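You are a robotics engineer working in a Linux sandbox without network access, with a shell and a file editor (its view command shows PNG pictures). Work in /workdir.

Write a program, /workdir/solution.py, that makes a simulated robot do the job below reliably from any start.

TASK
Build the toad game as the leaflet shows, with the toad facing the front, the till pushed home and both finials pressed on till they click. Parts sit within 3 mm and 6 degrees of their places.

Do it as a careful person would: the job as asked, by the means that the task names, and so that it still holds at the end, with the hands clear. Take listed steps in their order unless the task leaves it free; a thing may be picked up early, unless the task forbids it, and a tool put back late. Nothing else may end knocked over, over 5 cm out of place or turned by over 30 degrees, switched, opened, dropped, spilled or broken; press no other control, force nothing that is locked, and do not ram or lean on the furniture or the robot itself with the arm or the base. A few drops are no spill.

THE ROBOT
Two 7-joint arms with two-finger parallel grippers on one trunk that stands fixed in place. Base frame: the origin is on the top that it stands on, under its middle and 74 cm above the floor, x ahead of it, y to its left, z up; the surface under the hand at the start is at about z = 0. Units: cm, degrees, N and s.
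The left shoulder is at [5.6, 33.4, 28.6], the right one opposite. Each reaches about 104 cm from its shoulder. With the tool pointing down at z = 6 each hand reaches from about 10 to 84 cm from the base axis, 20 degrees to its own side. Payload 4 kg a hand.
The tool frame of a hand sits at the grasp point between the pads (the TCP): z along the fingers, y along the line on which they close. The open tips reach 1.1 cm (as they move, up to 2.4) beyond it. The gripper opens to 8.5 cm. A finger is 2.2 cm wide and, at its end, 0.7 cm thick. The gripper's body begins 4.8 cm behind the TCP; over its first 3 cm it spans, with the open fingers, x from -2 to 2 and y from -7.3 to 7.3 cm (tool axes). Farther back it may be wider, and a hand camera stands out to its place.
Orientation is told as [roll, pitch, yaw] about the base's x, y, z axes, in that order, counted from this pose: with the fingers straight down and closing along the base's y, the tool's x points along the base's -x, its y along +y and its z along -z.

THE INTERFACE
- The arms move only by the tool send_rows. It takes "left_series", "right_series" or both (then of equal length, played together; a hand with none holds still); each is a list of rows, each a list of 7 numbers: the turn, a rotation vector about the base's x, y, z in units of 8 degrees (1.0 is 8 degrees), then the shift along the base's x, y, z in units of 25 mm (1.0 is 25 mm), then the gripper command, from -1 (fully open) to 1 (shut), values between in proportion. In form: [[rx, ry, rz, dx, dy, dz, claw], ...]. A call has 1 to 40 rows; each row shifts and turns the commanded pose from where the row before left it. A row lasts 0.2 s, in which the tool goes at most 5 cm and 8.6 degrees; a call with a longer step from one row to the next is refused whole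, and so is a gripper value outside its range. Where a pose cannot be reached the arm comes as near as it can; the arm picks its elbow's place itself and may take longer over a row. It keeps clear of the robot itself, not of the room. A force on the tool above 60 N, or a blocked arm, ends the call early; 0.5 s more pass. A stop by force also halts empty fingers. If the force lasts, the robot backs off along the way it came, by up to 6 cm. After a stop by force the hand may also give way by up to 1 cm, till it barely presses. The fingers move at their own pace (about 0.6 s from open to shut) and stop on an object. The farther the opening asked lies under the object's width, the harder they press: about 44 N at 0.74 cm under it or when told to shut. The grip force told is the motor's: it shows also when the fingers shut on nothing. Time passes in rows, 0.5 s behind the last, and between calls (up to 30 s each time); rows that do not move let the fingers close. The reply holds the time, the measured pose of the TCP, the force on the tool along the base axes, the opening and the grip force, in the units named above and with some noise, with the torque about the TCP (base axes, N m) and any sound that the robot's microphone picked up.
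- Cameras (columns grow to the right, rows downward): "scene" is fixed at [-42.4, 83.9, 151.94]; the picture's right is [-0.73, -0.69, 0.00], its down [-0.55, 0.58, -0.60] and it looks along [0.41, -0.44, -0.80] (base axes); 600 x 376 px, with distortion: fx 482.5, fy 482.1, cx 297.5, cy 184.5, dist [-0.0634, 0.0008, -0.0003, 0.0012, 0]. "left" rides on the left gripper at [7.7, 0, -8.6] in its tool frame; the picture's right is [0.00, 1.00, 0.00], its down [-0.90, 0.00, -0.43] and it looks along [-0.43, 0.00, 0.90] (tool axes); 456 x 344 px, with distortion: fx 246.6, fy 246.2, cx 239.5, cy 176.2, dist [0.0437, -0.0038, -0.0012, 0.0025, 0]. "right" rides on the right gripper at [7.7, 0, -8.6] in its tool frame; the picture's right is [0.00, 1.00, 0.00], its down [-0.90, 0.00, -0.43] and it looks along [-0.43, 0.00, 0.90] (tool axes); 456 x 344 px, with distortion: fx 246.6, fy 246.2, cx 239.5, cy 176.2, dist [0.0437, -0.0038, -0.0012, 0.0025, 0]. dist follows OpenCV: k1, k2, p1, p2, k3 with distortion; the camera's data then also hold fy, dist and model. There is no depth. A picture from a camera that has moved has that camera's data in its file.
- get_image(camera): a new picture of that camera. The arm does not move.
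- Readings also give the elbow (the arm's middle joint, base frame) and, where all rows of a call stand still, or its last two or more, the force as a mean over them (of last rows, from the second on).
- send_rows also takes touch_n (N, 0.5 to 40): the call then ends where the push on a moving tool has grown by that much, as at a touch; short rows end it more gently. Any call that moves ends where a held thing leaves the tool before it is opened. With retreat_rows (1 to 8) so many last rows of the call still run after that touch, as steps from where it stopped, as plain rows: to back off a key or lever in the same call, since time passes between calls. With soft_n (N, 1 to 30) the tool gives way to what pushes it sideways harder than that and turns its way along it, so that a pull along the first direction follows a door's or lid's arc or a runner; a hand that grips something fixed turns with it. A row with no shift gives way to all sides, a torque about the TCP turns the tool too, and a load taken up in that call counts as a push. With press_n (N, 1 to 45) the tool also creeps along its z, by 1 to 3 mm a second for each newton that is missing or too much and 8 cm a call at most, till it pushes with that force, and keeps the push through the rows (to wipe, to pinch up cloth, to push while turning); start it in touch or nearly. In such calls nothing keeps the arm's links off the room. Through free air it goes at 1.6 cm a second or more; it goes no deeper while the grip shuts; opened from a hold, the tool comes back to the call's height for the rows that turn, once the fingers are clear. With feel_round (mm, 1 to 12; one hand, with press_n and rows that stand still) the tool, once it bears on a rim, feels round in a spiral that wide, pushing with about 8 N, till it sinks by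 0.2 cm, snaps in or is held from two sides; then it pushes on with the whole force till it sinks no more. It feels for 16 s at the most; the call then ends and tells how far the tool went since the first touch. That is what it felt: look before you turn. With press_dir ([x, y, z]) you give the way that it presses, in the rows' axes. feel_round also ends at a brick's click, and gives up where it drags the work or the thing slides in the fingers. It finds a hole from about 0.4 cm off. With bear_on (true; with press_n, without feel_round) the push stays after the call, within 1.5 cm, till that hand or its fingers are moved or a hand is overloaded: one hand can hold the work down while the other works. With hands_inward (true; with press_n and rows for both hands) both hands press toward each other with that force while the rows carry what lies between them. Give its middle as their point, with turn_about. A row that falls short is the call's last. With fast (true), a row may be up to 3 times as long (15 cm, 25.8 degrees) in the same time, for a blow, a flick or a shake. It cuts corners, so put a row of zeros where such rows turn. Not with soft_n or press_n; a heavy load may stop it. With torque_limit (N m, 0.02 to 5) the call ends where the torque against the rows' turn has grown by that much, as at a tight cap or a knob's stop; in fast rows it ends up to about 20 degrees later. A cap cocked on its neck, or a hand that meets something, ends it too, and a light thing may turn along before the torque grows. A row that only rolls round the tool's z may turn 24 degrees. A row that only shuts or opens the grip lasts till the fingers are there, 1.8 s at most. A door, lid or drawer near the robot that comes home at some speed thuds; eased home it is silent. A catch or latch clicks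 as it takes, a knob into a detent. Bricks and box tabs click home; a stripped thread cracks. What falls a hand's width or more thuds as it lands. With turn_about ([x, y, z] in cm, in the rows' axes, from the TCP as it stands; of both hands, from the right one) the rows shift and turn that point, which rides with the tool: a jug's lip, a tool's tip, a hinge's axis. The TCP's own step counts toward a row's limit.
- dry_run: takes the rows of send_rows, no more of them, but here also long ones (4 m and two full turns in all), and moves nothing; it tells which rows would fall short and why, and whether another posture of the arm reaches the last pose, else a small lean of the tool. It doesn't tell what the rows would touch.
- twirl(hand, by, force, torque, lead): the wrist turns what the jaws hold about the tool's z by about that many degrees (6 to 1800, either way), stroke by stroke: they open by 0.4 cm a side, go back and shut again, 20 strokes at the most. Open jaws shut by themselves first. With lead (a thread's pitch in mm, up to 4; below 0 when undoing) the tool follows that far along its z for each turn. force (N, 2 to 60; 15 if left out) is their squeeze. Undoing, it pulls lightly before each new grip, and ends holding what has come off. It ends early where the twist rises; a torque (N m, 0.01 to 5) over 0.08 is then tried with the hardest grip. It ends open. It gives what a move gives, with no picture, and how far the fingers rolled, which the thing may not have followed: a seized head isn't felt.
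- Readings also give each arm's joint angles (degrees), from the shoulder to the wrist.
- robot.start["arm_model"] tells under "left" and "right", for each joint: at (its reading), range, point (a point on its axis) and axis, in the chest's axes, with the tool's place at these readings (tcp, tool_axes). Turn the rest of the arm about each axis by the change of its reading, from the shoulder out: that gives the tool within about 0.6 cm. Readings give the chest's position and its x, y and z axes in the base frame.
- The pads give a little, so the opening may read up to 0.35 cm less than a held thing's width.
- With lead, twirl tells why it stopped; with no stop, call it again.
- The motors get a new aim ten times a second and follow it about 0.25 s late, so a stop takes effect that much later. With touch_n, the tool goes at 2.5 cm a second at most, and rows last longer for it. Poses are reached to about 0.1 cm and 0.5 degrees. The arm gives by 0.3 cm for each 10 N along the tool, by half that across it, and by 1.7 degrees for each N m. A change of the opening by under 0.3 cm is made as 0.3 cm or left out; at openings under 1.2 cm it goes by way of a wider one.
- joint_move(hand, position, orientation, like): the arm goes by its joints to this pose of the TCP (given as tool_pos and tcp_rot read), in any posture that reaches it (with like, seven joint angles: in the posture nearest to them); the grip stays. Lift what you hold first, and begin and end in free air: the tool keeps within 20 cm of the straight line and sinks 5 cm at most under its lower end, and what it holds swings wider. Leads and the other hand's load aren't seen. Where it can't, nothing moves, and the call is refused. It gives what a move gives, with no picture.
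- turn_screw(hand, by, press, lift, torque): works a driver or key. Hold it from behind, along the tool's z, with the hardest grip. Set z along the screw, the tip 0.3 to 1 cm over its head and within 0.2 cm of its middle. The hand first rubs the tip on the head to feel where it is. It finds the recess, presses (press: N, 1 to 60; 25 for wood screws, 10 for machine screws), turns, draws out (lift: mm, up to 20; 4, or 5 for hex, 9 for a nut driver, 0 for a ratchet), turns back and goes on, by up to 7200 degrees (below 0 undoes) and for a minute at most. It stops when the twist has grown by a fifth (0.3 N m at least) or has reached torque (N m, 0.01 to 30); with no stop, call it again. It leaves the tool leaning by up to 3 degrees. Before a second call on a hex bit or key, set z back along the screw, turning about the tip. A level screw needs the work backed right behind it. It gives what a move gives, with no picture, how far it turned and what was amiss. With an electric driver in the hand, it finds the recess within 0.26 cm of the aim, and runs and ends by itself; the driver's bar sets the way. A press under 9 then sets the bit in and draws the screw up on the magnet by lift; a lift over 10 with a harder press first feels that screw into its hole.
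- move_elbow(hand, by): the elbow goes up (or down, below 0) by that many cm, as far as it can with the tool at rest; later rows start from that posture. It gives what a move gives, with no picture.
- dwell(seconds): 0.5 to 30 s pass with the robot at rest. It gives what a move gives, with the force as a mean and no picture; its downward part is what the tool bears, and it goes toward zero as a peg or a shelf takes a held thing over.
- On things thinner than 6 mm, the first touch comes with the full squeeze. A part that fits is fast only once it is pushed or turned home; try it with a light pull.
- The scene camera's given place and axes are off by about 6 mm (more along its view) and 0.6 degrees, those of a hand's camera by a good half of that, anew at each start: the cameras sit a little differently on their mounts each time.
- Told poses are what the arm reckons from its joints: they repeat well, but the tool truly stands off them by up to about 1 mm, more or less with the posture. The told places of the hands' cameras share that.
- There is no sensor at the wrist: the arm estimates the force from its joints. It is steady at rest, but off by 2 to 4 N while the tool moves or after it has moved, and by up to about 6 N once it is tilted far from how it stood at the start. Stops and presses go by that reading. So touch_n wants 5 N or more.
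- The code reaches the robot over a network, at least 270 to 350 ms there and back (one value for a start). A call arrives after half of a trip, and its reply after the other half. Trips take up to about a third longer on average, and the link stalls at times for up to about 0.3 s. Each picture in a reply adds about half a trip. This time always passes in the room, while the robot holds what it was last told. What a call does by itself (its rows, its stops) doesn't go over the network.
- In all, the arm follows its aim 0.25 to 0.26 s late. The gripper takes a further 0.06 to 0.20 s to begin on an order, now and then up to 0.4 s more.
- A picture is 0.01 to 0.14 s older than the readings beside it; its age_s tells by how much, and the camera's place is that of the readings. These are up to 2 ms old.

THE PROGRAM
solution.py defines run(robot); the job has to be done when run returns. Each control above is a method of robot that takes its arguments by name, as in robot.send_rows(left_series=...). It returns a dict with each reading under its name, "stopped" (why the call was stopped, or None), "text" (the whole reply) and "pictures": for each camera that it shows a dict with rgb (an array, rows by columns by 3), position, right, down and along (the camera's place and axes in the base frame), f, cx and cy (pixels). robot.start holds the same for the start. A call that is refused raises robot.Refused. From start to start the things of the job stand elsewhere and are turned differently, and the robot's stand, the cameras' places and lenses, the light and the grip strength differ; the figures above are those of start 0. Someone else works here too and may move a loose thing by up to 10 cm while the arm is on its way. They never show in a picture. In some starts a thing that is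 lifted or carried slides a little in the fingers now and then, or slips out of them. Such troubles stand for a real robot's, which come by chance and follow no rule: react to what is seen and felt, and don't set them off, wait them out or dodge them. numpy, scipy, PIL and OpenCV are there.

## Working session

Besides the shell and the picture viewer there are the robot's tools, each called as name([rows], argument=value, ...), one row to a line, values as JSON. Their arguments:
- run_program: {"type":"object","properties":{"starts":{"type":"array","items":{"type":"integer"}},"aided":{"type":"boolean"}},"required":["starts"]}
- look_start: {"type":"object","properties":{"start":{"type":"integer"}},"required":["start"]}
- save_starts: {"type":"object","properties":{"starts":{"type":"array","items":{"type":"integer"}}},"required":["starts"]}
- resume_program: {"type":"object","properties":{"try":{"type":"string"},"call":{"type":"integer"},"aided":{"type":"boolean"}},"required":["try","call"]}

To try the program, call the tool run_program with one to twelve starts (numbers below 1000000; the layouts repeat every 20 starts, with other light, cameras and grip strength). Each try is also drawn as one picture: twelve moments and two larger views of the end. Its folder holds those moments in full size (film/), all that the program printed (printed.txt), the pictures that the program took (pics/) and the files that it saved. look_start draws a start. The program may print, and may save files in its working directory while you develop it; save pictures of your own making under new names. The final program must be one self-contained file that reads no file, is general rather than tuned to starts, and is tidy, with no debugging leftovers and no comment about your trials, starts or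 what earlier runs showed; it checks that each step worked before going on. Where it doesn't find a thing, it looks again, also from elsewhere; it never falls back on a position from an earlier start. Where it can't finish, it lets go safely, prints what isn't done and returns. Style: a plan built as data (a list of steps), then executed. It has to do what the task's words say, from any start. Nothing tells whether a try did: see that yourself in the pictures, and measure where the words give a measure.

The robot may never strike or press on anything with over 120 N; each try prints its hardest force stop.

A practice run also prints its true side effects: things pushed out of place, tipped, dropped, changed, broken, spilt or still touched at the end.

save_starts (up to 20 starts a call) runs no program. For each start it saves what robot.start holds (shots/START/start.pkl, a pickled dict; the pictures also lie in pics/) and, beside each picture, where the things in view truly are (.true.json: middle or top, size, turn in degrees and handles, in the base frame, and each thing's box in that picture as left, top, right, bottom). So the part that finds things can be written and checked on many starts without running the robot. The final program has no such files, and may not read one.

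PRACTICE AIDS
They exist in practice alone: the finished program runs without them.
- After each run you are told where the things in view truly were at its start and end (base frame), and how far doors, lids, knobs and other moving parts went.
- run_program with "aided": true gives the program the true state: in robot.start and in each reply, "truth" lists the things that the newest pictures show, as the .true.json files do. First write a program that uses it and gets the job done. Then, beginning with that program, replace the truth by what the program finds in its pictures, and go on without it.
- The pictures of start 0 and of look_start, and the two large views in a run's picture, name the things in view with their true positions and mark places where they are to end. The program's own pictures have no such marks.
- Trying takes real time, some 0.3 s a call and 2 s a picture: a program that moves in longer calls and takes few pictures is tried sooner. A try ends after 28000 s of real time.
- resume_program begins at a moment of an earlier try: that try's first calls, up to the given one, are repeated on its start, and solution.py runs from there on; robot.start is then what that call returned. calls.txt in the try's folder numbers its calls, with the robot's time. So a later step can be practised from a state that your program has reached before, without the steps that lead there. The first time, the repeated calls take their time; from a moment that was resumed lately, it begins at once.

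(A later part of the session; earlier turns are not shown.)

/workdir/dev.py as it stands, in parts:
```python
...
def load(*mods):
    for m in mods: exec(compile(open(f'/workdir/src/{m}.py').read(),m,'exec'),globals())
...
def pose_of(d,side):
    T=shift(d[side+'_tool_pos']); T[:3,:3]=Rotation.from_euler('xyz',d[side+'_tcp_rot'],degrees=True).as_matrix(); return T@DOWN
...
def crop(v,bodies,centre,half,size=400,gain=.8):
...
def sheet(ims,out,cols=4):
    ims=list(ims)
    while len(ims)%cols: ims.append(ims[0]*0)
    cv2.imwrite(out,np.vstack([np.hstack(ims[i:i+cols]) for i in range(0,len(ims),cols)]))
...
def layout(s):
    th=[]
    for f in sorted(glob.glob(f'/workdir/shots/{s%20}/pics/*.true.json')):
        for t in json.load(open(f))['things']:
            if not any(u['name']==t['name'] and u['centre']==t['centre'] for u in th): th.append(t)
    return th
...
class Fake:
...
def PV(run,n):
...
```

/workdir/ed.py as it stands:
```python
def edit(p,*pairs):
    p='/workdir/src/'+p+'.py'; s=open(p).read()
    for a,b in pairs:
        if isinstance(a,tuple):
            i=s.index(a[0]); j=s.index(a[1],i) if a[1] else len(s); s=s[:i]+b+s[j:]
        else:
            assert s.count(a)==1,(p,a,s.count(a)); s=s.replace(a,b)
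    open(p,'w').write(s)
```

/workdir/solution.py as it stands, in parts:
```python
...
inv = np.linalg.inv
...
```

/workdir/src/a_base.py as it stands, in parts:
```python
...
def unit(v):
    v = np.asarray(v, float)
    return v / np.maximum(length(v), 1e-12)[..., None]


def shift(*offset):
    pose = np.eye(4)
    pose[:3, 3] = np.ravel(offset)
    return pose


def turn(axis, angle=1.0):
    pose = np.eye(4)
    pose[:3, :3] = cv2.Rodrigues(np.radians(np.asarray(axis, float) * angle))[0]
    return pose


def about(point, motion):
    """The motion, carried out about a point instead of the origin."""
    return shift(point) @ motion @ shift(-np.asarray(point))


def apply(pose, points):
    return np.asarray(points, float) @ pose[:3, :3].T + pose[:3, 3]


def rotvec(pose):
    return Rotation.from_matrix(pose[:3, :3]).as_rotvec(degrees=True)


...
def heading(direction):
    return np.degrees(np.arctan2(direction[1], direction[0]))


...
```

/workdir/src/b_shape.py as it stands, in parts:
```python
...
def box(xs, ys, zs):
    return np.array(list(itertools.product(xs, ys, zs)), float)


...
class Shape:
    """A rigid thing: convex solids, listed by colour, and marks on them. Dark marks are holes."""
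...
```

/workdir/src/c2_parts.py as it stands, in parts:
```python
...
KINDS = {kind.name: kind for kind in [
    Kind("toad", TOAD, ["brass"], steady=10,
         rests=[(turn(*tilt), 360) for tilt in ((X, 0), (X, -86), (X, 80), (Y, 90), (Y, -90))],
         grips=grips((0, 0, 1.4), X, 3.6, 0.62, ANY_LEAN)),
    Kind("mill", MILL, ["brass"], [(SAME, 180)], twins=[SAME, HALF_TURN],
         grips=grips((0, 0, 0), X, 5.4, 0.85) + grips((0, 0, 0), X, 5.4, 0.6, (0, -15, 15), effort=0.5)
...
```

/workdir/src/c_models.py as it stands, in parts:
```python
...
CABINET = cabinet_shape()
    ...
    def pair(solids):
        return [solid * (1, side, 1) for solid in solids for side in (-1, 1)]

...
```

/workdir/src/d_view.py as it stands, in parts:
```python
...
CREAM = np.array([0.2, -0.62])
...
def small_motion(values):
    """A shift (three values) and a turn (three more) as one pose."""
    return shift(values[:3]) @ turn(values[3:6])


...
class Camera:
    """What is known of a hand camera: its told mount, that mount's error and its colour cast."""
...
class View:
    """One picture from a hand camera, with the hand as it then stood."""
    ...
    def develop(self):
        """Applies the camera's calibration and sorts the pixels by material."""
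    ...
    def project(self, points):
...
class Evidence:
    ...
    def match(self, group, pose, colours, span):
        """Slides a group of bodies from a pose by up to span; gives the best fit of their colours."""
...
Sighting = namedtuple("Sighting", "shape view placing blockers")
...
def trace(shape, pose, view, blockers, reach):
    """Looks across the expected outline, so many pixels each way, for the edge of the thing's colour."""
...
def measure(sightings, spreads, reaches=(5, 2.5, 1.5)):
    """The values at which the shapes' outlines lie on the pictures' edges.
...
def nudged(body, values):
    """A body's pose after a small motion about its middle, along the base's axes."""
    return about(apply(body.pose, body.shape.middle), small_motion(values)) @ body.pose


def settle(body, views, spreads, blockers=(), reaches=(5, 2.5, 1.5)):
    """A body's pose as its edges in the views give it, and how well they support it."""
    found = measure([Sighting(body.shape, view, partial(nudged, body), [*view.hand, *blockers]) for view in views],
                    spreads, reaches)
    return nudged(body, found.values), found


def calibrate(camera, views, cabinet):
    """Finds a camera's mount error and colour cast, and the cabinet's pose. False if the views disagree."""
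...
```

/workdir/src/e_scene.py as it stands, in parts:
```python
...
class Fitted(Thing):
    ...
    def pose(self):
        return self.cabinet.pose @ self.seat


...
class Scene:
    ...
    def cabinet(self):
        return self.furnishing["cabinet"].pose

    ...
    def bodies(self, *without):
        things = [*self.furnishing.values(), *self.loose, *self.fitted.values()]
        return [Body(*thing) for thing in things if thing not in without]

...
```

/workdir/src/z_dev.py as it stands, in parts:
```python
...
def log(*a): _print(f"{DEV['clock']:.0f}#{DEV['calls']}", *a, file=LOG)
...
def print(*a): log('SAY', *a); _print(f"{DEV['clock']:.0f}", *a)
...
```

View /workdir/tmp/a.png

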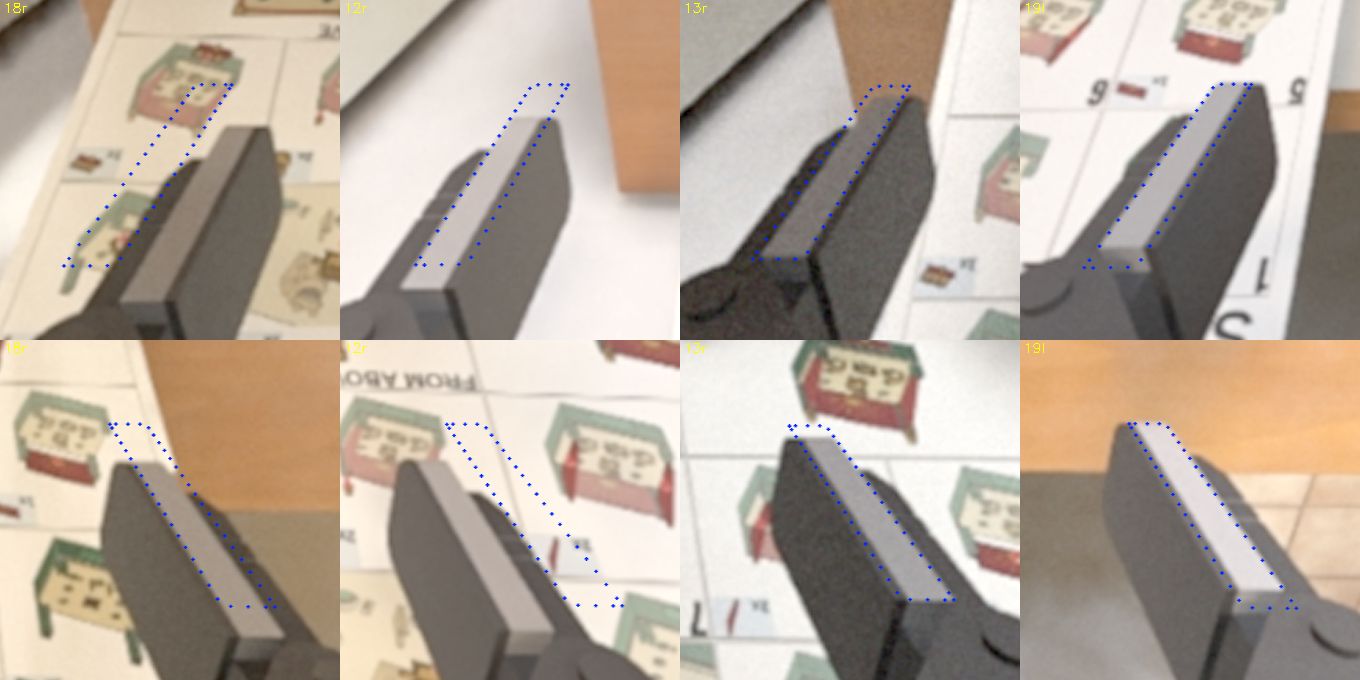

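```bash
cd /workdir && cat > t14.py <<'E'
from dev import *
from scipy.optimize import minimize
views=[]
for s in range(20):
    st=Fake(s).start
    for side in 'left','right':
        v=View(st['pictures'][side],Camera(st['pictures'][side],pose_of(st,side)),8.53); v.rgb=st['pictures'][side]['rgb']; v.name=f'{s}{side[0]}'
        L=np.log(v.light.mean(2)+.003); v.g=np.dstack([cv2.Sobel(L,cv2.CV_32F,1,0)/8,cv2.Sobel(L,cv2.CV_32F,0,1)/8]); views.append(v)
from scipy.ndimage import map_coordinates
def pts(p):
    x,y0,y1,z0,z1=p; P=[];N=[];S=[]
    for k in -1,1:
        for z in np.linspace(z0+.2,z1-.2,14): P.append((x,k*y0,z)); N.append((0,k,0)); S.append(0)
        for z in np.linspace(z0+.2,-.4,10): P.append((x,k*y1,z)); N.append((0,-k,0)); S.append(1)
        for y in np.linspace(y0+.1,y1-.1,6): P.append((x,k*y,z0)); N.append((0,0,1)); S.append(2)
        for y in np.linspace(y0+.05,y1-.1,6): P.append((x,k*y,z1)); N.append((0,0,1)); S.append(3)
    return np.array(P),np.array(N,float),np.array(S)
def score(v,p,val):
    P,N,S=pts(p); T=v.pose@inv(v.pose@small_motion(val))@v.tool
    a=v.project(apply(T,P)); t=v.project(apply(T,P+.02*np.cross(N,X)))-a; n=unit(t[:,::-1]*(1,-1)); n*=np.sign((n*(v.project(apply(T,P+.02*N))-a)).sum(1))[:,None]
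    g=np.stack([map_coordinates(v.g[...,i],a.T[::-1],order=1) for i in(0,1)],1); s=(g*n).sum(1); s=np.where(S==3,np.abs(s),s)
    return np.tanh(s/.4).sum()-.5*np.sum((val/np.array([.25]*3+[.25]*3))**2)*.05
p=np.array([1.1,4.45,4.98,-2.6,0.85]); vals=[]
G=np.array(list(itertools.product(np.arange(-.6,.61,.1),np.arange(-.6,.61,.1),np.arange(-.6,.61,.2))))
for v in views: vals.append(np.r_[G[np.argmax([score(v,p,np.r_[g,0,0,0]) for g in G])],0,0,0])
for it in range(4):
    vals=[minimize(lambda x:-score(v,p,x),x0,method='Powell',options=dict(xtol=1e-2,ftol=1e-4,direc=np.eye(6)*.03)).x for v,x0 in zip(views,vals)]
    p[1:]=minimize(lambda q:-sum(score(v,np.r_[1.1,q],x) for v,x in zip(views,vals)),p[1:],method='Powell',options=dict(xtol=1e-2,ftol=1e-4,direc=np.eye(4)*.03)).x
    print(p.round(3),np.mean(vals,0).round(3),np.std(vals,0).round(2),flush=True)
sc=np.array([score(v,p,x) for v,x in zip(views,vals)]); print(np.sort(sc).round(0))
pickle.dump((p,vals),open('tmp/padfit.pkl','wb'))
x,y0,y1,z0,z1=p; sh=Shape(.2,pad=[box((x-.01,x),(k*y0,k*y1),(z0,z1)) for k in(-1,1)])
o=np.argsort(sc)
def T(i): v=views[i]; return v.pose@inv(v.pose@small_motion(vals[i]))@v.tool
sheet([crop(views[i],[(sh,T(i))],apply(T(i),(0.5,4.9*s,-0.5)),2.6,300,.6) for s in(-1,1) for i in o[[0,1,2,20]]],'tmp/a.png',4)
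E
python t14.py
```

```text
[ 1.1    4.442  4.99  -2.601  0.85 ] [ 0.076 -0.024 -0.05   0.029  0.002 -0.008] [0.2  0.23 0.33 0.24 0.08 0.2 ]
[ 1.1    4.44   4.99  -2.601  0.851] [ 0.079 -0.028 -0.049  0.003 -0.009  0.005] [0.2  0.24 0.33 0.25 0.12 0.2 ]
[ 1.1    4.44   4.989 -2.601  0.851] [ 0.077 -0.028 -0.048  0.002 -0.     0.   ] [0.19 0.24 0.33 0.25 0.1  0.2 ]
[ 1.1    4.44   4.989 -2.601  0.851] [ 0.077 -0.028 -0.048  0.002 -0.     0.   ] [0.19 0.24 0.33 0.25 0.1  0.19]
[50. 59. 59. 60. 60. 60. 60. 61. 61. 61. 62. 62. 63. 63. 63. 63. 63. 63.
 63. 64. 64. 64. 64. 64. 64. 64. 64. 65. 65. 65. 65. 65. 66. 66. 66. 67.
 67. 67. 67. 67.]
```

View /workdir/tmp/a.png

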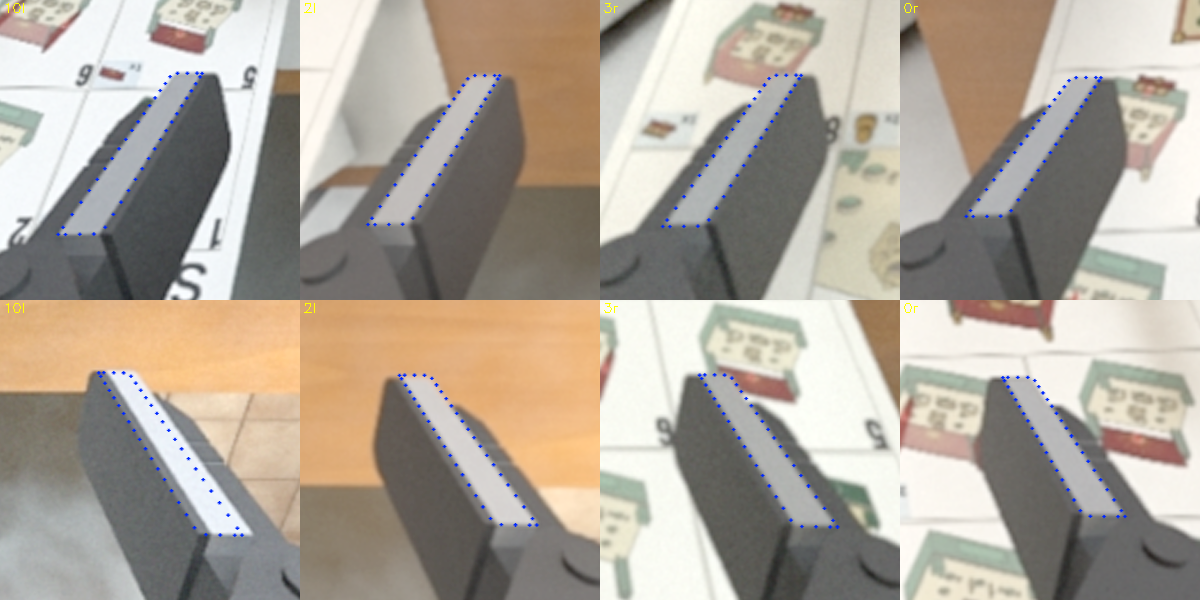

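```bash
cd /workdir && python - <<'E'
from ed import edit
edit('c_models',('''def toad_shape():''','''# The light flanks of the open fingers' pads, which face the hand's camera.
PADS = Shape(0.2, pad=[box((1.099, 1.1), (4.44 * side, 4.99 * side), (-2.6, 0.85)) for side in (-1, 1)])


def toad_shape():'''),
('''        box((8.8, 11), (-9, -7.42), low), box((8.8, 9.42), (-7.42, -6.8), low),
        box((10.38, 11), (-7.42, -6.8), low), box((9.42, 11), (7.42, 9), tall),
        box((8.8, 9.42), (8.38, 9), tall), box((8.8, 9.42), (6.8, 7.42), tall),
        box((10.38, 11), (6.8, 7.42), tall))''','''        box((8.8, 11), (-9, -7.48), low), box((8.8, 9.42), (-7.48, -6.8), low),
        box((10.38, 11), (-7.48, -6.8), low), box((9.48, 11), (7.48, 9), tall),
        box((8.8, 9.48), (8.38, 9), tall), box((8.8, 9.42), (6.8, 7.42), tall),
        box((10.38, 11), (6.8, 7.48), tall))'''))
edit('d_view',(('def calibrate(','    deck = apply(cabinet'),'''def calibrate(camera, views, cabinet):
    """Finds a camera's mount error and colour cast, and the cabinet's pose. False if the views disagree.

    The cabinet fixes the camera's bearing from afar, the hand's own pads from close by.
    """
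    def shown(view, error):
        return view.pose @ inv(view.pose @ small_motion(error))

    def cabinet_pose(number, values):
        return shown(views[number], values[6:12] + values[15 + 6 * number:][:6]) @ nudged(cabinet, values)

    def pads_pose(view, values):
        return shown(view, values[6:12]) @ view.tool @ shift(values[12:15])

    far = [Sighting(CABINET, view, partial(cabinet_pose, number), view.hand) for number, view in enumerate(views)]
    near = [Sighting(PADS, view, partial(pads_pose, view), ()) for view in views]
    spreads = [1, 1, 0, 0, 0, 3] + [0.4] * 6 + PADSPREAD + [0.04] * 6 * len(views)
    for sightings, reaches in (far, (9, 6, 3)), (far + near, (7, 5, 3, 2, 1.5)):
        found = measure(sightings, spreads, reaches)
        if found.support < 0.4:
            return False
        cabinet.pose, camera.error = nudged(cabinet, found.values), camera.error @ small_motion(found.values[6:12])
        for view in views:
            view.develop()
'''),
('''    camera.error, camera.cream = camera.error @ small_motion(found.values[6:12]), np.median(tones, axis=0)
''','''    camera.cream = np.median(tones, axis=0)
'''))
E
cat > t15.py <<'E'
from dev import *
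import dev
dev.PADSPREAD=eval(sys.argv[1]); ims=[]; offs=[]
_m=dev.measure
def m(*a,**k): dev.F=_m(*a,**k); return dev.F
dev.measure=m
for run in ['007_start1','007_start3','010_start0','010_start1','010_start2','010_start4']:
    vs=[PV(run,n) for n in range(1,11)]
    for side in 'left','right':
        own=[v for v in vs if v.d['side']==side]; sel=[own[0]]+[v for v in own if 'calibrate' in v.d['where']][:2]
        cam=sel[0].camera; cam.error=np.eye(4); cam.cream=CREAM
        for v in sel: v.camera=cam; v.develop()
        cab=sel[1].scene.furnishing['cabinet']; t=time.time(); ok=calibrate(cam,sel,cab); old=own[-1].d['error']
        tr=[t for t in layout(int(run.split('start')[1])) if 'cabinet' in t['name']][0]
        sup=[trace(PADS,v.tool@shift(dev.F.values[12:15]),v,(),1.5) for v in sel]
        miss=[np.median(np.abs(((s.pixels-v.project(apply(v.tool@shift(dev.F.values[12:15]),s.points)))*s.normals).sum(1))) for s,v in zip(sup,sel)]
        print(run,side[0],ok,f'{dev.F.support:.2f}','err',cam.error[:3,3].round(2),rotvec(cam.error).round(2),'pad',dev.F.values[12:15].round(2),'miss',np.round(miss,2),'cab',(cab.pose[:2,3]-tr['centre'][:2]).round(2),f"{heading(cab.pose[:3,0]):.2f} {time.time()-t:.1f}s")
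        offs.append(dev.F.values[12:15])
print(np.mean(offs,0).round(3),np.std(offs,0).round(3))
E
python t15.py "[.3,.3,.3]"; python t15.py "[.02,.02,.02]"
```

```text
Traceback (most recent call last):
  File "<stdin>", line 2, in <module>
  File "/workdir/ed.py", line 7, in edit
    assert s.count(a)==1,(p,a,s.count(a)); s=s.replace(a,b)
           ^^^^^^^^^^^^^
AssertionError: ('/workdir/src/c_models.py', 'def toad_shape():', 0)
Traceback (most recent call last):
  File "/workdir/t15.py", line 13, in <module>
    cab=sel[1].scene.furnishing['cabinet']; t=time.time(); ok=calibrate(cam,sel,cab); old=own[-1].d['error']
                                                              ~~~~~~~~~^^^^^^^^^^^^^
  File "d_view", line 296, in calibrate
  File "/workdir/t15.py", line 5, in m
    def m(*a,**k): dev.F=_m(*a,**k); return dev.F
                         ~~^^^^^^^^
TypeError: measure() takes from 2 to 3 positional arguments but 6 were given
Traceback (most recent call last):
  File "/workdir/t15.py", line 13, in <module>
    cab=sel[1].scene.furnishing['cabinet']; t=time.time(); ok=calibrate(cam,sel,cab); old=own[-1].d['error']
                                                              ~~~~~~~~~^^^^^^^^^^^^^
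  File "d_view", line 296, in calibrate
  File "/workdir/t15.py", line 5, in m
    def m(*a,**k): dev.F=_m(*a,**k); return dev.F
                         ~~^^^^^^^^
TypeError: measure() takes from 2 to 3 positional arguments but 6 were given
```

```bash
cd /workdir && python - <<'E'
from ed import edit
edit('c_models',('''    return Shape(0.35, black=pair(finger)), Shape(0.9, black=pair(links) + rest)
''','''    return Shape(0.35, black=pair(finger)), Shape(0.9, black=pair(links) + rest)


# The light flanks of the open fingers' pads, which face the hand's camera.
PADS = Shape(0.2, pad=[box((1.099, 1.1), (4.44 * side, 4.99 * side), (-2.6, 0.85)) for side in (-1, 1)])
'''),
('''        box((8.8, 11), (-9, -7.42), low), box((8.8, 9.42), (-7.42, -6.8), low),
        box((10.38, 11), (-7.42, -6.8), low), box((9.42, 11), (7.42, 9), tall),
        box((8.8, 9.42), (8.38, 9), tall), box((8.8, 9.42), (6.8, 7.42), tall),
        box((10.38, 11), (6.8, 7.42), tall))''','''        box((8.8, 11), (-9, -7.48), low), box((8.8, 9.42), (-7.48, -6.8), low),
        box((10.38, 11), (-7.48, -6.8), low), box((9.48, 11), (7.48, 9), tall),
        box((8.8, 9.48), (8.38, 9), tall), box((8.8, 9.42), (6.8, 7.42), tall),
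        box((10.38, 11), (6.8, 7.48), tall))'''))
edit('d_view',(('def calibrate(','    deck = apply(cabinet'),'''def calibrate(camera, views, cabinet):
    """Finds a camera's mount error and colour cast, and the cabinet's pose. False if the views disagree.

    The cabinet fixes the camera's bearing from afar, the hand's own pads from close by.
    """
    def shown(view, error):
        return view.pose @ inv(view.pose @ small_motion(error))

    def cabinet_pose(number, values):
        return shown(views[number], values[6:12] + values[15 + 6 * number:][:6]) @ nudged(cabinet, values)

    def pads_pose(view, values):
        return shown(view, values[6:12]) @ view.tool @ shift(values[12:15])

    far = [Sighting(CABINET, view, partial(cabinet_pose, number), view.hand) for number, view in enumerate(views)]
    near = [Sighting(PADS, view, partial(pads_pose, view), ()) for view in views]
    spreads = [1, 1, 0, 0, 0, 3] + [0.4] * 6 + PADSPREAD + [0.04] * 6 * len(views)
    for sightings, reaches in (far, (9, 6, 3)), (far + near, (7, 5, 3, 2, 1.5)):
        found = measure(sightings, spreads, reaches)
        if found.support < 0.4:
            return False
        cabinet.pose, camera.error = nudged(cabinet, found.values), camera.error @ small_motion(found.values[6:12])
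        for view in views:
            view.develop()
'''),
('''    camera.error, camera.cream = camera.error @ small_motion(found.values[6:12]), np.median(tones, axis=0)
''','''    camera.cream = np.median(tones, axis=0)
'''))
E
python t15.py "[.3,.3,.3]"; python t15.py "[.02,.02,.02]"
```

```text
007_start1 l True 0.90 err [-0.07  0.03  0.02] [ 0.03 -0.16 -0.33] pad [-0.15 -0.1   0.02] miss [0.29 0.34 0.4 ] cab [-0.   -0.11] 3.47 0.8s
007_start1 r True 0.90 err [-0.05  0.29  0.02] [ 0.04 -0.11  0.47] pad [-0.14  0.14 -0.05] miss [0.36 0.36 0.31] cab [0.13 0.15] 3.56 0.9s
007_start3 l True 0.90 err [0.58 0.11 0.07] [-0.31  0.1  -0.1 ] pad [-0.12  0.14  0.02] miss [0.29 0.34 0.46] cab [0.03 0.16] -15.51 0.9s
007_start3 r True 0.91 err [0.2  0.04 0.25] [-0.23 -0.31  0.15] pad [-0.01  0.05  0.  ] miss [0.62 0.36 0.31] cab [-0.1   0.03] -15.50 0.7s
010_start0 l True 0.85 err [ 0.   -0.06 -0.15] [-0.15  0.28 -0.35] pad [-0.19  0.09  0.05] miss [0.53 0.38 0.42] cab [0.09 0.03] 174.78 0.8s
010_start0 r True 0.95 err [ 0.33  0.44 -0.5 ] [0.47 0.05 0.16] pad [-0.01 -0.06  0.04] miss [0.43 0.39 0.63] cab [-0.07 -0.17] 174.90 0.8s
010_start1 l True 0.90 err [-0.07  0.09 -0.  ] [ 0.11 -0.12 -0.4 ] pad [-0.18 -0.09 -0.02] miss [0.35 0.49 0.38] cab [-0.01 -0.1 ] 3.58 0.9s
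010_start1 r True 0.89 err [-0.09  0.29  0.04] [ 0.04 -0.05  0.46] pad [-0.15  0.11 -0.04] miss [0.34 0.39 0.32] cab [0.11 0.14] 3.59 0.8s
010_start2 l True 0.91 err [-0.13  0.16 -0.04] [ 0.35  0.29 -0.1 ] pad [-0.18  0.11 -0.02] miss [0.35 0.44 0.53] cab [0.   0.05] -174.39 0.8s
010_start2 r True 0.91 err [ 0.2  -0.15 -0.13] [ 0.07 -0.05  0.1 ] pad [ 0.01 -0.01  0.02] miss [0.4  0.41 0.54] cab [-0.13 -0.02] -174.45 0.8s
010_start4 l True 0.93 err [ 0.22  0.25 -0.6 ] [0.26 0.18 0.14] pad [-0.21 -0.    0.03] miss [0.26 0.3  0.27] cab [ 0.1  -0.05] 173.00 0.9s
010_start4 r True 0.94 err [-0.13 -0.   -0.1 ] [ 0.12 -0.   -0.2 ] pad [-0.07  0.03  0.02] miss [0.34 0.46 0.41] cab [-0.01 -0.07] 172.90 0.8s
[-0.117  0.034  0.006] [0.074 0.083 0.031]
007_start1 l True 0.89 err [-0.01 -0.12 -0.03] [-0.16 -0.16 -0.56] pad [-0.01 -0.01  0.  ] miss [0.51 0.54 0.52] cab [ 0.05 -0.09] 3.65 1.0s
007_start1 r True 0.90 err [-0.19  0.13  0.  ] [-0.14  0.04  0.57] pad [-0.01  0.01 -0.01] miss [0.46 0.36 0.42] cab [0.14 0.2 ] 3.48 0.8s
007_start3 l True 0.90 err [ 0.41 -0.01  0.02] [-0.44  0.36 -0.13] pad [-0.01  0.02  0.  ] miss [0.49 0.57 0.58] cab [0.04 0.21] -15.41 0.9s
007_start3 r True 0.90 err [0.14 0.03 0.24] [-0.23 -0.26  0.16] pad [-0.  0.  0.] miss [0.74 0.54 0.42] cab [-0.1   0.04] -15.50 0.8s
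010_start0 l True 0.84 err [-0.11 -0.27 -0.23] [-0.48  0.43 -0.29] pad [-0.01  0.01  0.  ] miss [0.62 0.62 0.54] cab [0.11 0.07] 174.75 0.9s
010_start0 r True 0.95 err [ 0.4   0.44 -0.53] [ 0.46 -0.04  0.16] pad [-0.   -0.01  0.01] miss [0.43 0.33 0.53] cab [-0.06 -0.18] 174.88 0.7s
010_start1 l True 0.89 err [ 0.   -0.12 -0.03] [-0.17 -0.17 -0.5 ] pad [-0.02 -0.01 -0.  ] miss [0.48 0.56 0.5 ] cab [ 0.04 -0.08] 3.61 0.7s
010_start1 r True 0.89 err [-0.21  0.12  0.02] [-0.16  0.1   0.5 ] pad [-0.01  0.01 -0.01] miss [0.46 0.26 0.35] cab [0.12 0.19] 3.57 0.7s
010_start2 l True 0.91 err [-0.24 -0.04 -0.09] [0.05 0.41 0.06] pad [-0.01  0.01 -0.  ] miss [0.58 0.55 0.57] cab [0.01 0.09] -174.52 0.5s
010_start2 r True 0.91 err [ 0.22 -0.14 -0.14] [ 0.08 -0.07  0.09] pad [ 0. -0.  0.] miss [0.54 0.37 0.56] cab [-0.13 -0.02] -174.45 0.5s
010_start4 l True 0.93 err [ 0.21  0.02 -0.68] [-0.07  0.2   0.12] pad [-0.02  0.    0.  ] miss [0.51 0.56 0.66] cab [ 0.13 -0.02] 173.01 0.6s
010_start4 r True 0.95 err [-0.17 -0.08 -0.13] [ 0.01  0.04 -0.2 ] pad [-0.01  0.    0.  ] miss [0.35 0.46 0.31] cab [-0.   -0.05] 172.92 0.5s
[-0.01   0.003  0.001] [0.006 0.008 0.004]
```

```bash
cd /workdir && python - <<'E'
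from ed import edit
edit('d_view',('''        return shown(views[number], values[6:12] + values[15 + 6 * number:][:6]) @ nudged(cabinet, values)
''','''        arm_error = np.r_[values[12:15], 0, 0, 0] + values[15 + 6 * number:][:6]
        return shown(views[number], values[6:12] + arm_error) @ nudged(cabinet, values)
'''),(" @ view.tool @ shift(values[12:15])"," @ view.tool"),("PADSPREAD","[0.12] * 3"))
E
cat > t15.py <<'E'
from dev import *
import dev
ims=[]; offs=[]; res={}; CAL={}
if len(sys.argv)>1:
    y0,y1,z0,z1=eval(sys.argv[1]); dev.PADS=PADS=Shape(0.2, pad=[box((1.099, 1.1), (y0 * side, y1 * side), (z0,z1)) for side in (-1, 1)])
_m=dev.measure
def m(*a,**k): dev.F=_m(*a,**k); return dev.F
dev.measure=m
for run in ['007_start1','007_start3','011_start0','011_start1','010_start2','010_start4']:
    vs=[PV(run,n) for n in range(1,11)]
    for side in 'left','right':
        own=[v for v in vs if v.d['side']==side]; sel=[own[0]]+[v for v in own if 'calibrate' in v.d['where']][:2]
        cam=sel[0].camera; cam.error=np.eye(4); cam.cream=CREAM
        for v in sel: v.camera=cam; v.develop()
        cab=sel[1].scene.furnishing['cabinet']; t=time.time(); ok=calibrate(cam,sel,cab); old=own[-1].d['error']; CAL[run,side]=cam.error
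        tr=[t for t in layout(int(run.split('start')[1])) if 'cabinet' in t['name']][0]
        for v in sel:
            s=trace(PADS,v.tool,v,(),1.5); miss=((s.pixels-v.project(apply(v.tool,s.points)))*s.normals).sum(1)
            for q,mm,w in zip(s.points,miss,s.weights):
                e='tip' if q[2]>PADS.high[2]-.01 else 'base' if q[2]<PADS.low[2]+.01 else ('in' if abs(q[1])<4.7 else 'out')+('T' if q[2]>-1 else 'B')
                res.setdefault(e,[]).append((mm,w))
        e=cam.mount@cam.error@inv(cam.mount); o=cam.mount@old@inv(cam.mount)
        print(run,side[0],ok,f'{dev.F.support:.2f}','toolrot',rotvec(e).round(2),'old',rotvec(o).round(2),'arm',dev.F.values[12:15].round(2))
for k in sorted(res):
    a=np.array(res[k]); print(k,len(a),f'{np.median(a[:,0]):.2f} {np.median(np.abs(a[:,0]-np.median(a[:,0]))):.2f} w{a[:,1].mean():.2f}',end=' | ')
pickle.dump(CAL,open('tmp/cal.pkl','wb'))
E
python t15.py | tail -1; echo;  python t15.py "4.452,4.975,-2.59,0.85"
```

```text
base 288 -0.25 0.27 w0.22 | inB 576 -1.07 0.08 w0.49 | inT 648 -0.93 0.09 w0.71 | outB 576 -0.03 0.08 w0.91 | outT 648 -0.06 0.11 w0.76 | tip 288 -0.18 0.32 w0.53 | 
007_start1 l True 0.91 toolrot [ 0.32 -0.   -0.27] old [ 0.27 -0.   -0.16] arm [-0.08  0.1   0.02]
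007_start1 r True 0.91 toolrot [-0.12 -0.01  0.48] old [-0.04 -0.01  0.36] arm [ 0.12  0.11 -0.03]
007_start3 l True 0.92 toolrot [-0.08 -0.33 -0.19] old [-0.07 -0.27 -0.19] arm [0.13 0.08 0.03]
007_start3 r True 0.92 toolrot [ 0.21 -0.25  0.27] old [ 0.21 -0.22  0.29] arm [ 0.04 -0.01 -0.04]
011_start0 l True 0.86 toolrot [-0.12 -0.24 -0.34] old [-0.04 -0.19 -0.39] arm [0.07 0.13 0.07]
011_start0 r True 0.97 toolrot [-0.07  0.48  0.2 ] old [-0.17  0.43  0.21] arm [-0.02 -0.02 -0.03]
011_start1 l True 0.91 toolrot [ 0.31 -0.01 -0.25] old [ 0.25 -0.   -0.11] arm [-0.08  0.11  0.01]
011_start1 r True 0.91 toolrot [-0.14 -0.03  0.45] old [-0.05 -0.06  0.33] arm [ 0.09  0.11 -0.02]
010_start2 l True 0.93 toolrot [-0.27  0.28 -0.21] old [-0.2   0.26 -0.04] arm [ 0.08  0.13 -0.  ]
010_start2 r True 0.93 toolrot [-0.    0.06  0.1 ] old [-0.01  0.11  0.13] arm [-0.01 -0.03 -0.02]
010_start4 l True 0.94 toolrot [-0.21  0.19  0.05] old [-0.19  0.23  0.08] arm [0.   0.14 0.06]
010_start4 r True 0.96 toolrot [ 0.09  0.09 -0.18] old [ 0.08  0.15 -0.16] arm [ 0.03  0.04 -0.  ]
base 288 -0.36 0.32 w0.22 | inB 576 -0.39 0.10 w0.47 | inT 648 -0.35 0.09 w0.70 | outB 576 -0.13 0.09 w0.91 | outT 648 -0.15 0.12 w0.76 | tip 288 -0.17 0.30 w0.57 | 
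```

```bash
cd /workdir && python t15.py "4.468,4.962,-2.575,0.84"; echo; sed -i 's/(4.44 \* side, 4.99 \* side), (-2.6, 0.85)/(4.468 * side, 4.962 * side), (-2.575, 0.84)/' src/c_models.py; grep -n "^PADS" src/c_models.py
cat > t16.py <<'E'
from dev import *
CAL=pickle.load(open('tmp/cal.pkl','rb'))
for run,ns in ('011_start1',range(32,42)),('011_start0',[32]):
  for n in ns:
    v=PV(run,n); w=PV(run,n+1) if n!=32 or run!='011_start0' else v; name,g,wd=w.d['held']; sh=KINDS[name].shape
    out=[]
    for err in v.camera.error,CAL[run,'left']:
        v.camera.error=err; v.develop(); pads=(0,0,1.6); held=inv(g); held[1,3]=0; held=shift(held[:3,3])@turn(rotvec(held@inv(np.round(held)))*(0,1,0))@shift(-np.round(held)[:3,3])@np.round(held)
        bl=[*v.hand,*[b for b in v.scene.bodies() if b.shape is not sh]]
        f=measure([Sighting(sh,v,lambda x:v.tool@about(pads,small_motion(x))@held,bl)],(.2,.2,.2,1.5,1.5,1),(7,5,2.5,1.5))
        out.append(f'{f.values.round(2)} {f.support:.2f}')
    print(run,n,*out,f.doubts.round(2))
E
python t16.py
```

```text
007_start1 l True 0.91 toolrot [ 0.29 -0.01 -0.24] old [ 0.27 -0.   -0.16] arm [-0.09  0.09  0.02]
007_start1 r True 0.92 toolrot [-0.15 -0.01  0.42] old [-0.04 -0.01  0.36] arm [ 0.1   0.11 -0.03]
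007_start3 l True 0.92 toolrot [-0.09 -0.27 -0.14] old [-0.07 -0.27 -0.19] arm [0.12 0.1  0.03]
007_start3 r True 0.93 toolrot [ 0.18 -0.17  0.27] old [ 0.21 -0.22  0.29] arm [ 0.03  0.02 -0.04]
011_start0 l True 0.86 toolrot [-0.15 -0.16 -0.45] old [-0.04 -0.19 -0.39] arm [0.07 0.14 0.08]
011_start0 r True 0.97 toolrot [-0.1   0.54  0.22] old [-0.17  0.43  0.21] arm [-0.03 -0.   -0.02]
011_start1 l True 0.92 toolrot [ 0.28 -0.02 -0.23] old [ 0.25 -0.   -0.11] arm [-0.09  0.1   0.  ]
011_start1 r True 0.91 toolrot [-0.18 -0.02  0.38] old [-0.05 -0.06  0.33] arm [ 0.08  0.12 -0.02]
010_start2 l True 0.93 toolrot [-0.26  0.34 -0.24] old [-0.2   0.26 -0.04] arm [ 0.09  0.14 -0.01]
010_start2 r True 0.93 toolrot [-0.    0.13  0.11] old [-0.01  0.11  0.13] arm [-0.01 -0.   -0.01]
010_start4 l True 0.94 toolrot [-0.23  0.19  0.01] old [-0.19  0.23  0.08] arm [-0.    0.13  0.04]
010_start4 r True 0.96 toolrot [ 0.08  0.15 -0.23] old [ 0.08  0.15 -0.16] arm [0.03 0.06 0.02]
base 216 0.00 0.32 w0.23 | inB 576 0.09 0.08 w0.48 | inT 648 0.05 0.07 w0.72 | outB 576 0.06 0.06 w0.92 | outT 648 0.02 0.10 w0.76 | tip 216 -0.09 0.23 w0.56 | 
63:PADS = Shape(0.2, pad=[box((1.099, 1.1), (4.468 * side, 4.962 * side), (-2.575, 0.84)) for side in (-1, 1)])
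011_start1 32 [-0.01 -0.13 -0.03 -0.05  0.29  0.19] 0.84 [ 0.11 -0.01  0.05  0.05  0.13  0.13] 0.78 [0.02 0.02 0.06 0.14 0.41 0.17]
011_start1 33 [ 0.   -0.13  0.    0.07 -0.01  0.26] 0.85 [ 0.12 -0.02  0.05  0.12 -0.01  0.14] 0.77 [0.02 0.02 0.06 0.12 0.31 0.16]
011_start1 34 [-0.   -0.13  0.    0.07 -0.    0.13] 0.84 [ 0.12 -0.01  0.05  0.09  0.   -0.  ] 0.77 [0.01 0.02 0.05 0.12 0.26 0.15]
011_start1 35 [ 0.01 -0.13  0.01  0.04  0.03  0.13] 0.84 [ 0.12 -0.01  0.05  0.07  0.02  0.01] 0.75 [0.02 0.02 0.06 0.11 0.31 0.16]
011_start1 36 [ 0.   -0.13 -0.    0.1   0.01  0.14] 0.84 [ 0.12 -0.01  0.05  0.13 -0.01  0.03] 0.75 [0.01 0.02 0.06 0.11 0.29 0.16]
011_start1 37 [ 0.   -0.14  0.    0.03 -0.01  0.3 ] 0.87 [ 0.12 -0.02  0.05  0.05 -0.02  0.09] 0.80 [0.02 0.02 0.07 0.1  0.36 0.19]
011_start1 38 [-0.   -0.14  0.01  0.07 -0.    0.22] 0.89 [ 0.12 -0.02  0.07  0.12 -0.05  0.11] 0.83 [0.01 0.02 0.06 0.11 0.3  0.16]
011_start1 39 [ 0.   -0.13  0.01 -0.02 -0.04  0.17] 0.89 [ 0.12 -0.02  0.04  0.02 -0.04  0.13] 0.82 [0.02 0.02 0.06 0.09 0.34 0.17]
011_start1 40 [ 0.01 -0.12 -0.01  0.03  0.08  0.08] 0.86 [ 0.12 -0.01  0.03  0.07  0.16  0.01] 0.77 [0.02 0.02 0.07 0.11 0.44 0.21]
011_start1 41 [-0.   -0.12 -0.01  0.02  0.1   0.11] 0.85 [ 0.12 -0.01  0.03  0.08  0.13  0.05] 0.75 [0.02 0.02 0.06 0.1  0.44 0.18]
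011_start0 32 [-0.29  0.11 -0.02  0.06  0.37  0.08] 0.73 [-0.11 -0.    0.01 -0.08  0.77  0.04] 0.67 [0.02 0.02 0.07 0.12 0.49 0.2 ]
```

```bash
cd /workdir && cat > t16.py <<'E'
from dev import *
CAL=pickle.load(open('tmp/cal.pkl','rb')); ims=[]
for run,ns in ('011_start1',[34,35,36,38]),:
  for n in ns:
    v=PV(run,n); w=PV(run,n+1); name,g,wd=w.d['held']; sh=KINDS[name].shape
    v.camera.error=CAL[run,'left']; v.develop(); pads=(0,0,1.6); held=inv(g); held[1,3]=0; held=shift(held[:3,3])@turn(rotvec(held@inv(np.round(held)))*(0,1,0))@shift(-np.round(held)[:3,3])@np.round(held)
    cab=v.scene.furnishing['cabinet']; wall=[t for t in v.scene.loose if t.shape is sh][0]
    cab.pose,fc=settle(cab,[v],(.3,.3,0,0,0,1.5),v.scene.bodies(cab),(7,3,1.5))
    C2,fc2=settle(cab,[v],(.3,.3,.1,.3,.3,1.5),v.scene.bodies(cab),(3,1.5))
    bl=[*v.hand,*v.scene.bodies(wall)]
    f=measure([Sighting(sh,v,lambda x:v.tool@about(pads,small_motion(x))@held,bl)],(.2,.02,.2,.1,1.5,.1),(7,5,2.5,1.5))
    T=v.tool@about(pads,small_motion(f.values))@held; wall.pose=T
    print(n,fc2.values.round(2),'feet',apply(inv(cab.pose)@T,[(9.4,0,0),(-9.4,0,0)]).round(2).tolist(),apply(inv(C2)@T,[(9.4,0,0),(-9.4,0,0)]).round(2).tolist())
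    im=crop(v,[],apply(cab.pose,(9.6,7.9,15)),1.8,450)
    uv=v.project(apply(cab.pose,(9.6,7.9,15))); z=450/2/(1.8*246/apply(inv(v.pose),apply(cab.pose,(9.6,7.9,15)))[2])
    for s,P,b,col in (sh,T,bl,(255,255,0)),(CABINET,cab.pose,[*v.hand,*v.scene.bodies(cab)],(255,0,255)):
        t=trace(s,P,v,b,1.5)
        for a,q,ww in zip(v.project(apply(P,t.points)),t.pixels,t.weights):
            cv2.circle(im,tuple(np.int32(((a-uv)*z+225)*8)),14,col,-1,cv2.LINE_AA,3); cv2.circle(im,tuple(np.int32(((q-uv)*z+225)*8)),int(8+20*ww),(0,255,255),1,cv2.LINE_AA,3)
    ims.append(im)
sheet(ims[:3],'tmp/a.png',3)
E
python t16.py
```

```text
34 [-0.01 -0.01 -0.02  0.1   0.05  0.01] feet [[9.5, 7.74, 15.9], [-9.3, 7.52, 16.01]] [[9.5, 7.77, 15.92], [-9.3, 7.55, 16.01]]
35 [-0.   -0.    0.    0.07  0.03 -0.  ] feet [[9.49, 7.62, 15.05], [-9.3, 7.55, 14.91]] [[9.49, 7.63, 15.04], [-9.31, 7.56, 14.9]]
36 [ 0.   -0.    0.01  0.07  0.06 -0.01] feet [[9.48, 7.64, 15.99], [-9.32, 7.58, 15.94]] [[9.47, 7.65, 15.99], [-9.33, 7.59, 15.92]]
38 [ 0.   -0.   -0.    0.07  0.09 -0.03] feet [[9.52, 7.66, 15.93], [-9.28, 7.45, 15.93]] [[9.5, 7.68, 15.93], [-9.29, 7.46, 15.9]]
```

View /workdir/tmp/a.png

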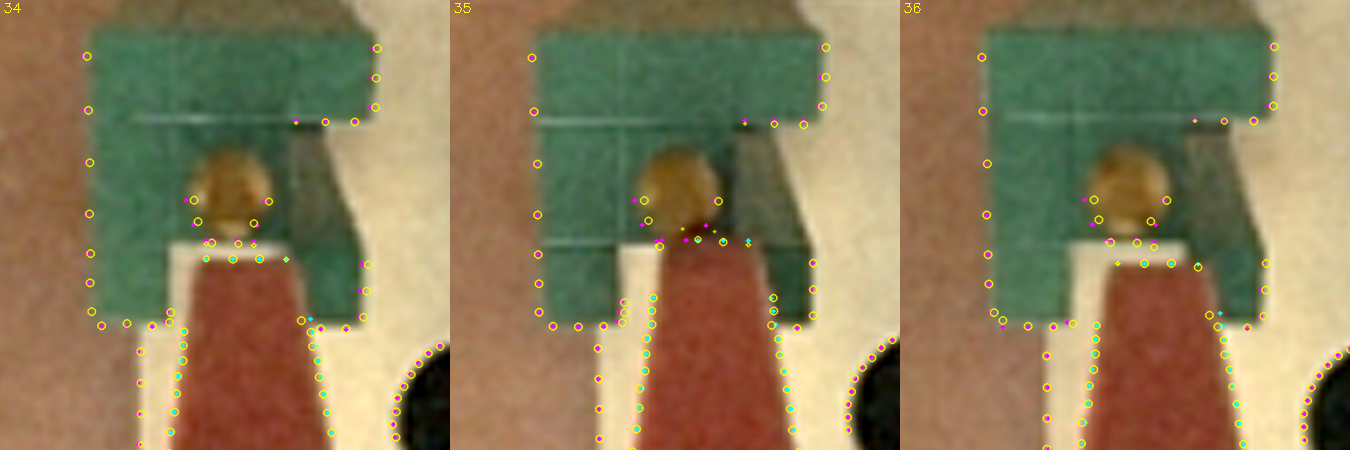

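```bash
cd /workdir && cat > t17.py <<'E'
from dev import *
for n in range(33,41):
    v=PV('011_start1',n); w=PV('011_start1',n+1); name,g,wd=w.d['held']
    T=v.tool@inv(g); print(n,apply(inv(w.scene.cabinet)@T,[(9.4,0,0),(-9.4,0,0)]).round(2).tolist(), inv(g)[:3,3].round(2), rotvec(inv(g)@inv(np.round(inv(g)))).round(2), v.tool[:3,3].round(2), v.scene.cabinet[:2,3].round(2), w.scene.cabinet[:2,3].round(2))
E
python t17.py; grep -n "track_cabinet" runs/011_start1/log.txt | sed -n 12,22p
```

```text
33 [[9.62, 7.95, 18.78], [-9.18, 7.8, 18.89]] [-3.9  -0.16  5.23] [0.08 1.16 0.3 ] [40.96 18.97 23.96] [37.27 11.23] [37.16 10.98]
34 [[9.51, 7.77, 15.95], [-9.29, 7.58, 16.05]] [-3.91 -0.14  5.2 ] [0.08 0.8  0.14] [40.83 18.8  21.12] [37.16 10.98] [37.17 10.97]
35 [[9.5, 7.65, 15.09], [-9.3, 7.61, 14.99]] [-3.92 -0.14  5.19] [0.04 0.96 0.15] [40.78 18.69 20.19] [37.17 10.97] [37.16 10.95]
36 [[9.49, 7.68, 16.05], [-9.31, 7.65, 15.99]] [-3.9  -0.15  5.21] [0.12 1.17 0.17] [40.76 18.71 21.16] [37.16 10.95] [37.14 10.97]
37 [[9.51, 7.67, 15.16], [-9.29, 7.7, 15.04]] [-3.88 -0.17  5.18] [0.02 1.6  0.34] [40.81 18.72 20.19] [37.14 10.97] [37.16 10.95]
38 [[9.54, 7.7, 16.0], [-9.26, 7.56, 15.99]] [-3.87 -0.17  5.21] [0.09 1.71 0.3 ] [40.84 18.7  21.09] [37.16 10.95] [37.14 10.95]
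39 [[9.56, 7.66, 15.12], [-9.24, 7.53, 15.05]] [-3.86 -0.15  5.22] [-0.    2.16  0.24] [40.88 18.71 20.17] [37.14 10.95] [37.14 10.98]
40 [[9.65, 7.66, 16.17], [-9.12, 7.65, 15.14]] [-3.7  -0.13  5.56] [0.02 5.39 0.1 ] [40.87 18.7  21.07] [37.14 10.98] [37.14 10.95]
201:255#138    measure cabinet track_cabinet<inspect [0.01 -0.01 -0.03] sup 0.99
221:292#154    measure cabinet track_cabinet<sight [-0.11 -0.25 -0.25] sup 0.77
225:295#156    measure cabinet track_cabinet<sight [0.01 -0.01 0.03] sup 0.75
232:302#161    measure cabinet track_cabinet<sight [-0.01 -0.02 -0.01] sup 0.74
239:305#164    measure cabinet track_cabinet<sight [-0.02 0.02 0.01] sup 0.74
245:310#168    measure cabinet track_cabinet<sight [0.03 -0.02 -0.00] sup 0.74
252:314#171    measure cabinet track_cabinet<sight [-0.03 -0.01 -0.01] sup 0.77
259:320#176    measure cabinet track_cabinet<sight [0.01 0.03 0.01] sup 0.76
266:324#179    measure cabinet track_cabinet<sight [-0.00 -0.03 -0.02] sup 0.75
273:330#184    measure cabinet track_cabinet<sight [0.02 0.00 0.01] sup 0.82
280:334#187    measure cabinet track_cabinet<sight [-0.01 0.01 0.02] sup 0.84
```

```bash
cd /workdir && cat > t17.py <<'E'
from dev import *
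import re
for run in '011_start1','011_start0':
    last={}
    for l in open(f'runs/{run}/log.txt'):
        m=re.match(r'\d+#\d+ ([lr]) \S+ \d+ .*?\[([-\d. ]+)\] e',l)
        if m: last[m[1]]=np.array(m[2].split(),float)
        m=re.match(r'\d+#\d+ LOOK (\d+) ([lr])',l)
        if m and int(m[1]) in (1,2,3,4,7,8,11,12,13,31,32,35):
            v=PV(run,int(m[1])); print(run,m[1],m[2],'gap',v.d['gap'],'view-arm in tool',(v.tool[:3,:3].T@(v.tool[:3,3]-last[m[2]])).round(2),'mount',v.camera.mount[:3,3].round(2),rotvec(v.camera.mount).round(2))
st=Fake(1).start; print(st['left_tool_pos'],st['left_tcp_rot'],{k:v for k,v in st['pictures']['left'].items() if k!='rgb'}); print({k:v for k,v in PV('011_start1',35).d['picture'].items() if k!='rgb'})
E
python t17.py
```

```text
011_start1 1 r gap 8.51 view-arm in tool [-0.01 -0.02  0.01] mount [ 7.67  0.07 -8.62] [-20.06 -19.97  88.33]
011_start1 2 l gap 8.51 view-arm in tool [0.04 0.08 0.07] mount [ 7.62 -0.12 -8.6 ] [-19.97 -19.97  88.36]
011_start1 3 l gap 8.51 view-arm in tool [-0.06  0.17  0.02] mount [ 7.62 -0.12 -8.6 ] [-19.97 -19.97  88.36]
011_start1 4 l gap 8.51 view-arm in tool [ 0.17  0.22 -0.02] mount [ 7.62 -0.12 -8.6 ] [-19.97 -19.97  88.36]
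011_start1 7 r gap 8.51 view-arm in tool [ 0.05 -0.07  0.09] mount [ 7.67  0.07 -8.62] [-20.06 -19.97  88.33]
011_start1 8 r gap 8.51 view-arm in tool [ 0.05 -0.12  0.  ] mount [ 7.67  0.07 -8.62] [-20.06 -19.97  88.33]
011_start1 11 r gap 8.51 view-arm in tool [ 0.03 -0.11 -0.01] mount [ 7.67  0.07 -8.62] [-20.06 -19.97  88.33]
011_start1 12 r gap 3.59 view-arm in tool [ 0.03 -0.16  0.04] mount [ 7.67  0.07 -8.62] [-20.06 -19.97  88.33]
011_start1 13 r gap 3.59 view-arm in tool [ 0.02 -0.06  0.01] mount [ 7.67  0.07 -8.62] [-20.06 -19.97  88.33]
011_start1 31 l gap 8.51 view-arm in tool [ 0.16  0.26 -0.02] mount [ 7.62 -0.12 -8.6 ] [-19.97 -19.97  88.36]
011_start1 32 l gap 0.81 view-arm in tool [0.15 0.26 0.02] mount [ 7.62 -0.12 -8.6 ] [-19.97 -19.97  88.36]
011_start1 35 l gap 0.81 view-arm in tool [ 0.09  0.25 -0.01] mount [ 7.62 -0.12 -8.6 ] [-19.97 -19.97  88.36]
011_start0 1 r gap 8.53 view-arm in tool [ 0.    0.03 -0.01] mount [ 7.78  0.   -8.63] [-19.81 -20.08  88.53]
011_start0 2 l gap 8.53 view-arm in tool [ 0.04 -0.02 -0.05] mount [ 7.59  0.13 -8.56] [-19.84 -20.15  88.47]
011_start0 3 l gap 8.53 view-arm in tool [ 0.2  -0.02 -0.05] mount [ 7.59  0.13 -8.56] [-19.84 -20.15  88.47]
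011_start0 4 l gap 8.53 view-arm in tool [ 0.18 -0.24 -0.07] mount [ 7.59  0.13 -8.56] [-19.84 -20.15  88.47]
011_start0 7 r gap 8.53 view-arm in tool [-0.17 -0.03 -0.01] mount [ 7.78  0.   -8.63] [-19.81 -20.08  88.53]
011_start0 8 r gap 8.53 view-arm in tool [-0.19  0.07 -0.03] mount [ 7.78  0.   -8.63] [-19.81 -20.08  88.53]
011_start0 11 r gap 8.53 view-arm in tool [-0.15  0.08  0.04] mount [ 7.78  0.   -8.63] [-19.81 -20.08  88.53]
011_start0 12 r gap 3.59 view-arm in tool [-0.15  0.1   0.08] mount [ 7.78  0.   -8.63] [-19.81 -20.08  88.53]
011_start0 13 r gap 3.59 view-arm in tool [-0.17 -0.05  0.  ] mount [ 7.78  0.   -8.63] [-19.81 -20.08  88.53]
011_start0 31 l gap 8.53 view-arm in tool [ 0.14 -0.17 -0.05] mount [ 7.59  0.13 -8.56] [-19.84 -20.15  88.47]
011_start0 32 l gap 0.8 view-arm in tool [ 0.19 -0.2  -0.02] mount [ 7.59  0.13 -8.56] [-19.84 -20.15  88.47]
011_start0 35 l gap 8.48 view-arm in tool [ 0.07 -0.01 -0.08] mount [ 7.59  0.13 -8.56] [-19.84 -20.15  88.47]
[41.73, 19.24, 34.76] [0.0, 0.0, -0.1] {'position': array([34.11, 19.13, 43.36]), 'right': array([ 1.3e-03,  1.0e+00, -1.0e-04]), 'down': array([ 0.9028, -0.0012,  0.43  ]), 'along': array([ 4.300e-01, -6.000e-04, -9.028e-01]), 'f': 246.6, 'cx': 239.5, 'cy': 176.2, 'fy': 246.2, 'dist': array([ 0.0437, -0.0038, -0.0012,  0.0025,  0.    ]), 'model': 'radial', 'age_s': 0.029}
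{'position': array([48.47, 19.33, 28.7 ]), 'right': array([ 0.0648, -0.9979,  0.0019]), 'down': array([-0.8962, -0.0573,  0.44  ]), 'along': array([-0.439 , -0.0303, -0.898 ]), 'f': 246.6, 'cx': 239.5, 'cy': 176.2, 'fy': 246.2, 'dist': array([ 0.0437, -0.0038, -0.0012,  0.0025,  0.    ]), 'model': 'radial', 'age_s': 0.041}
```

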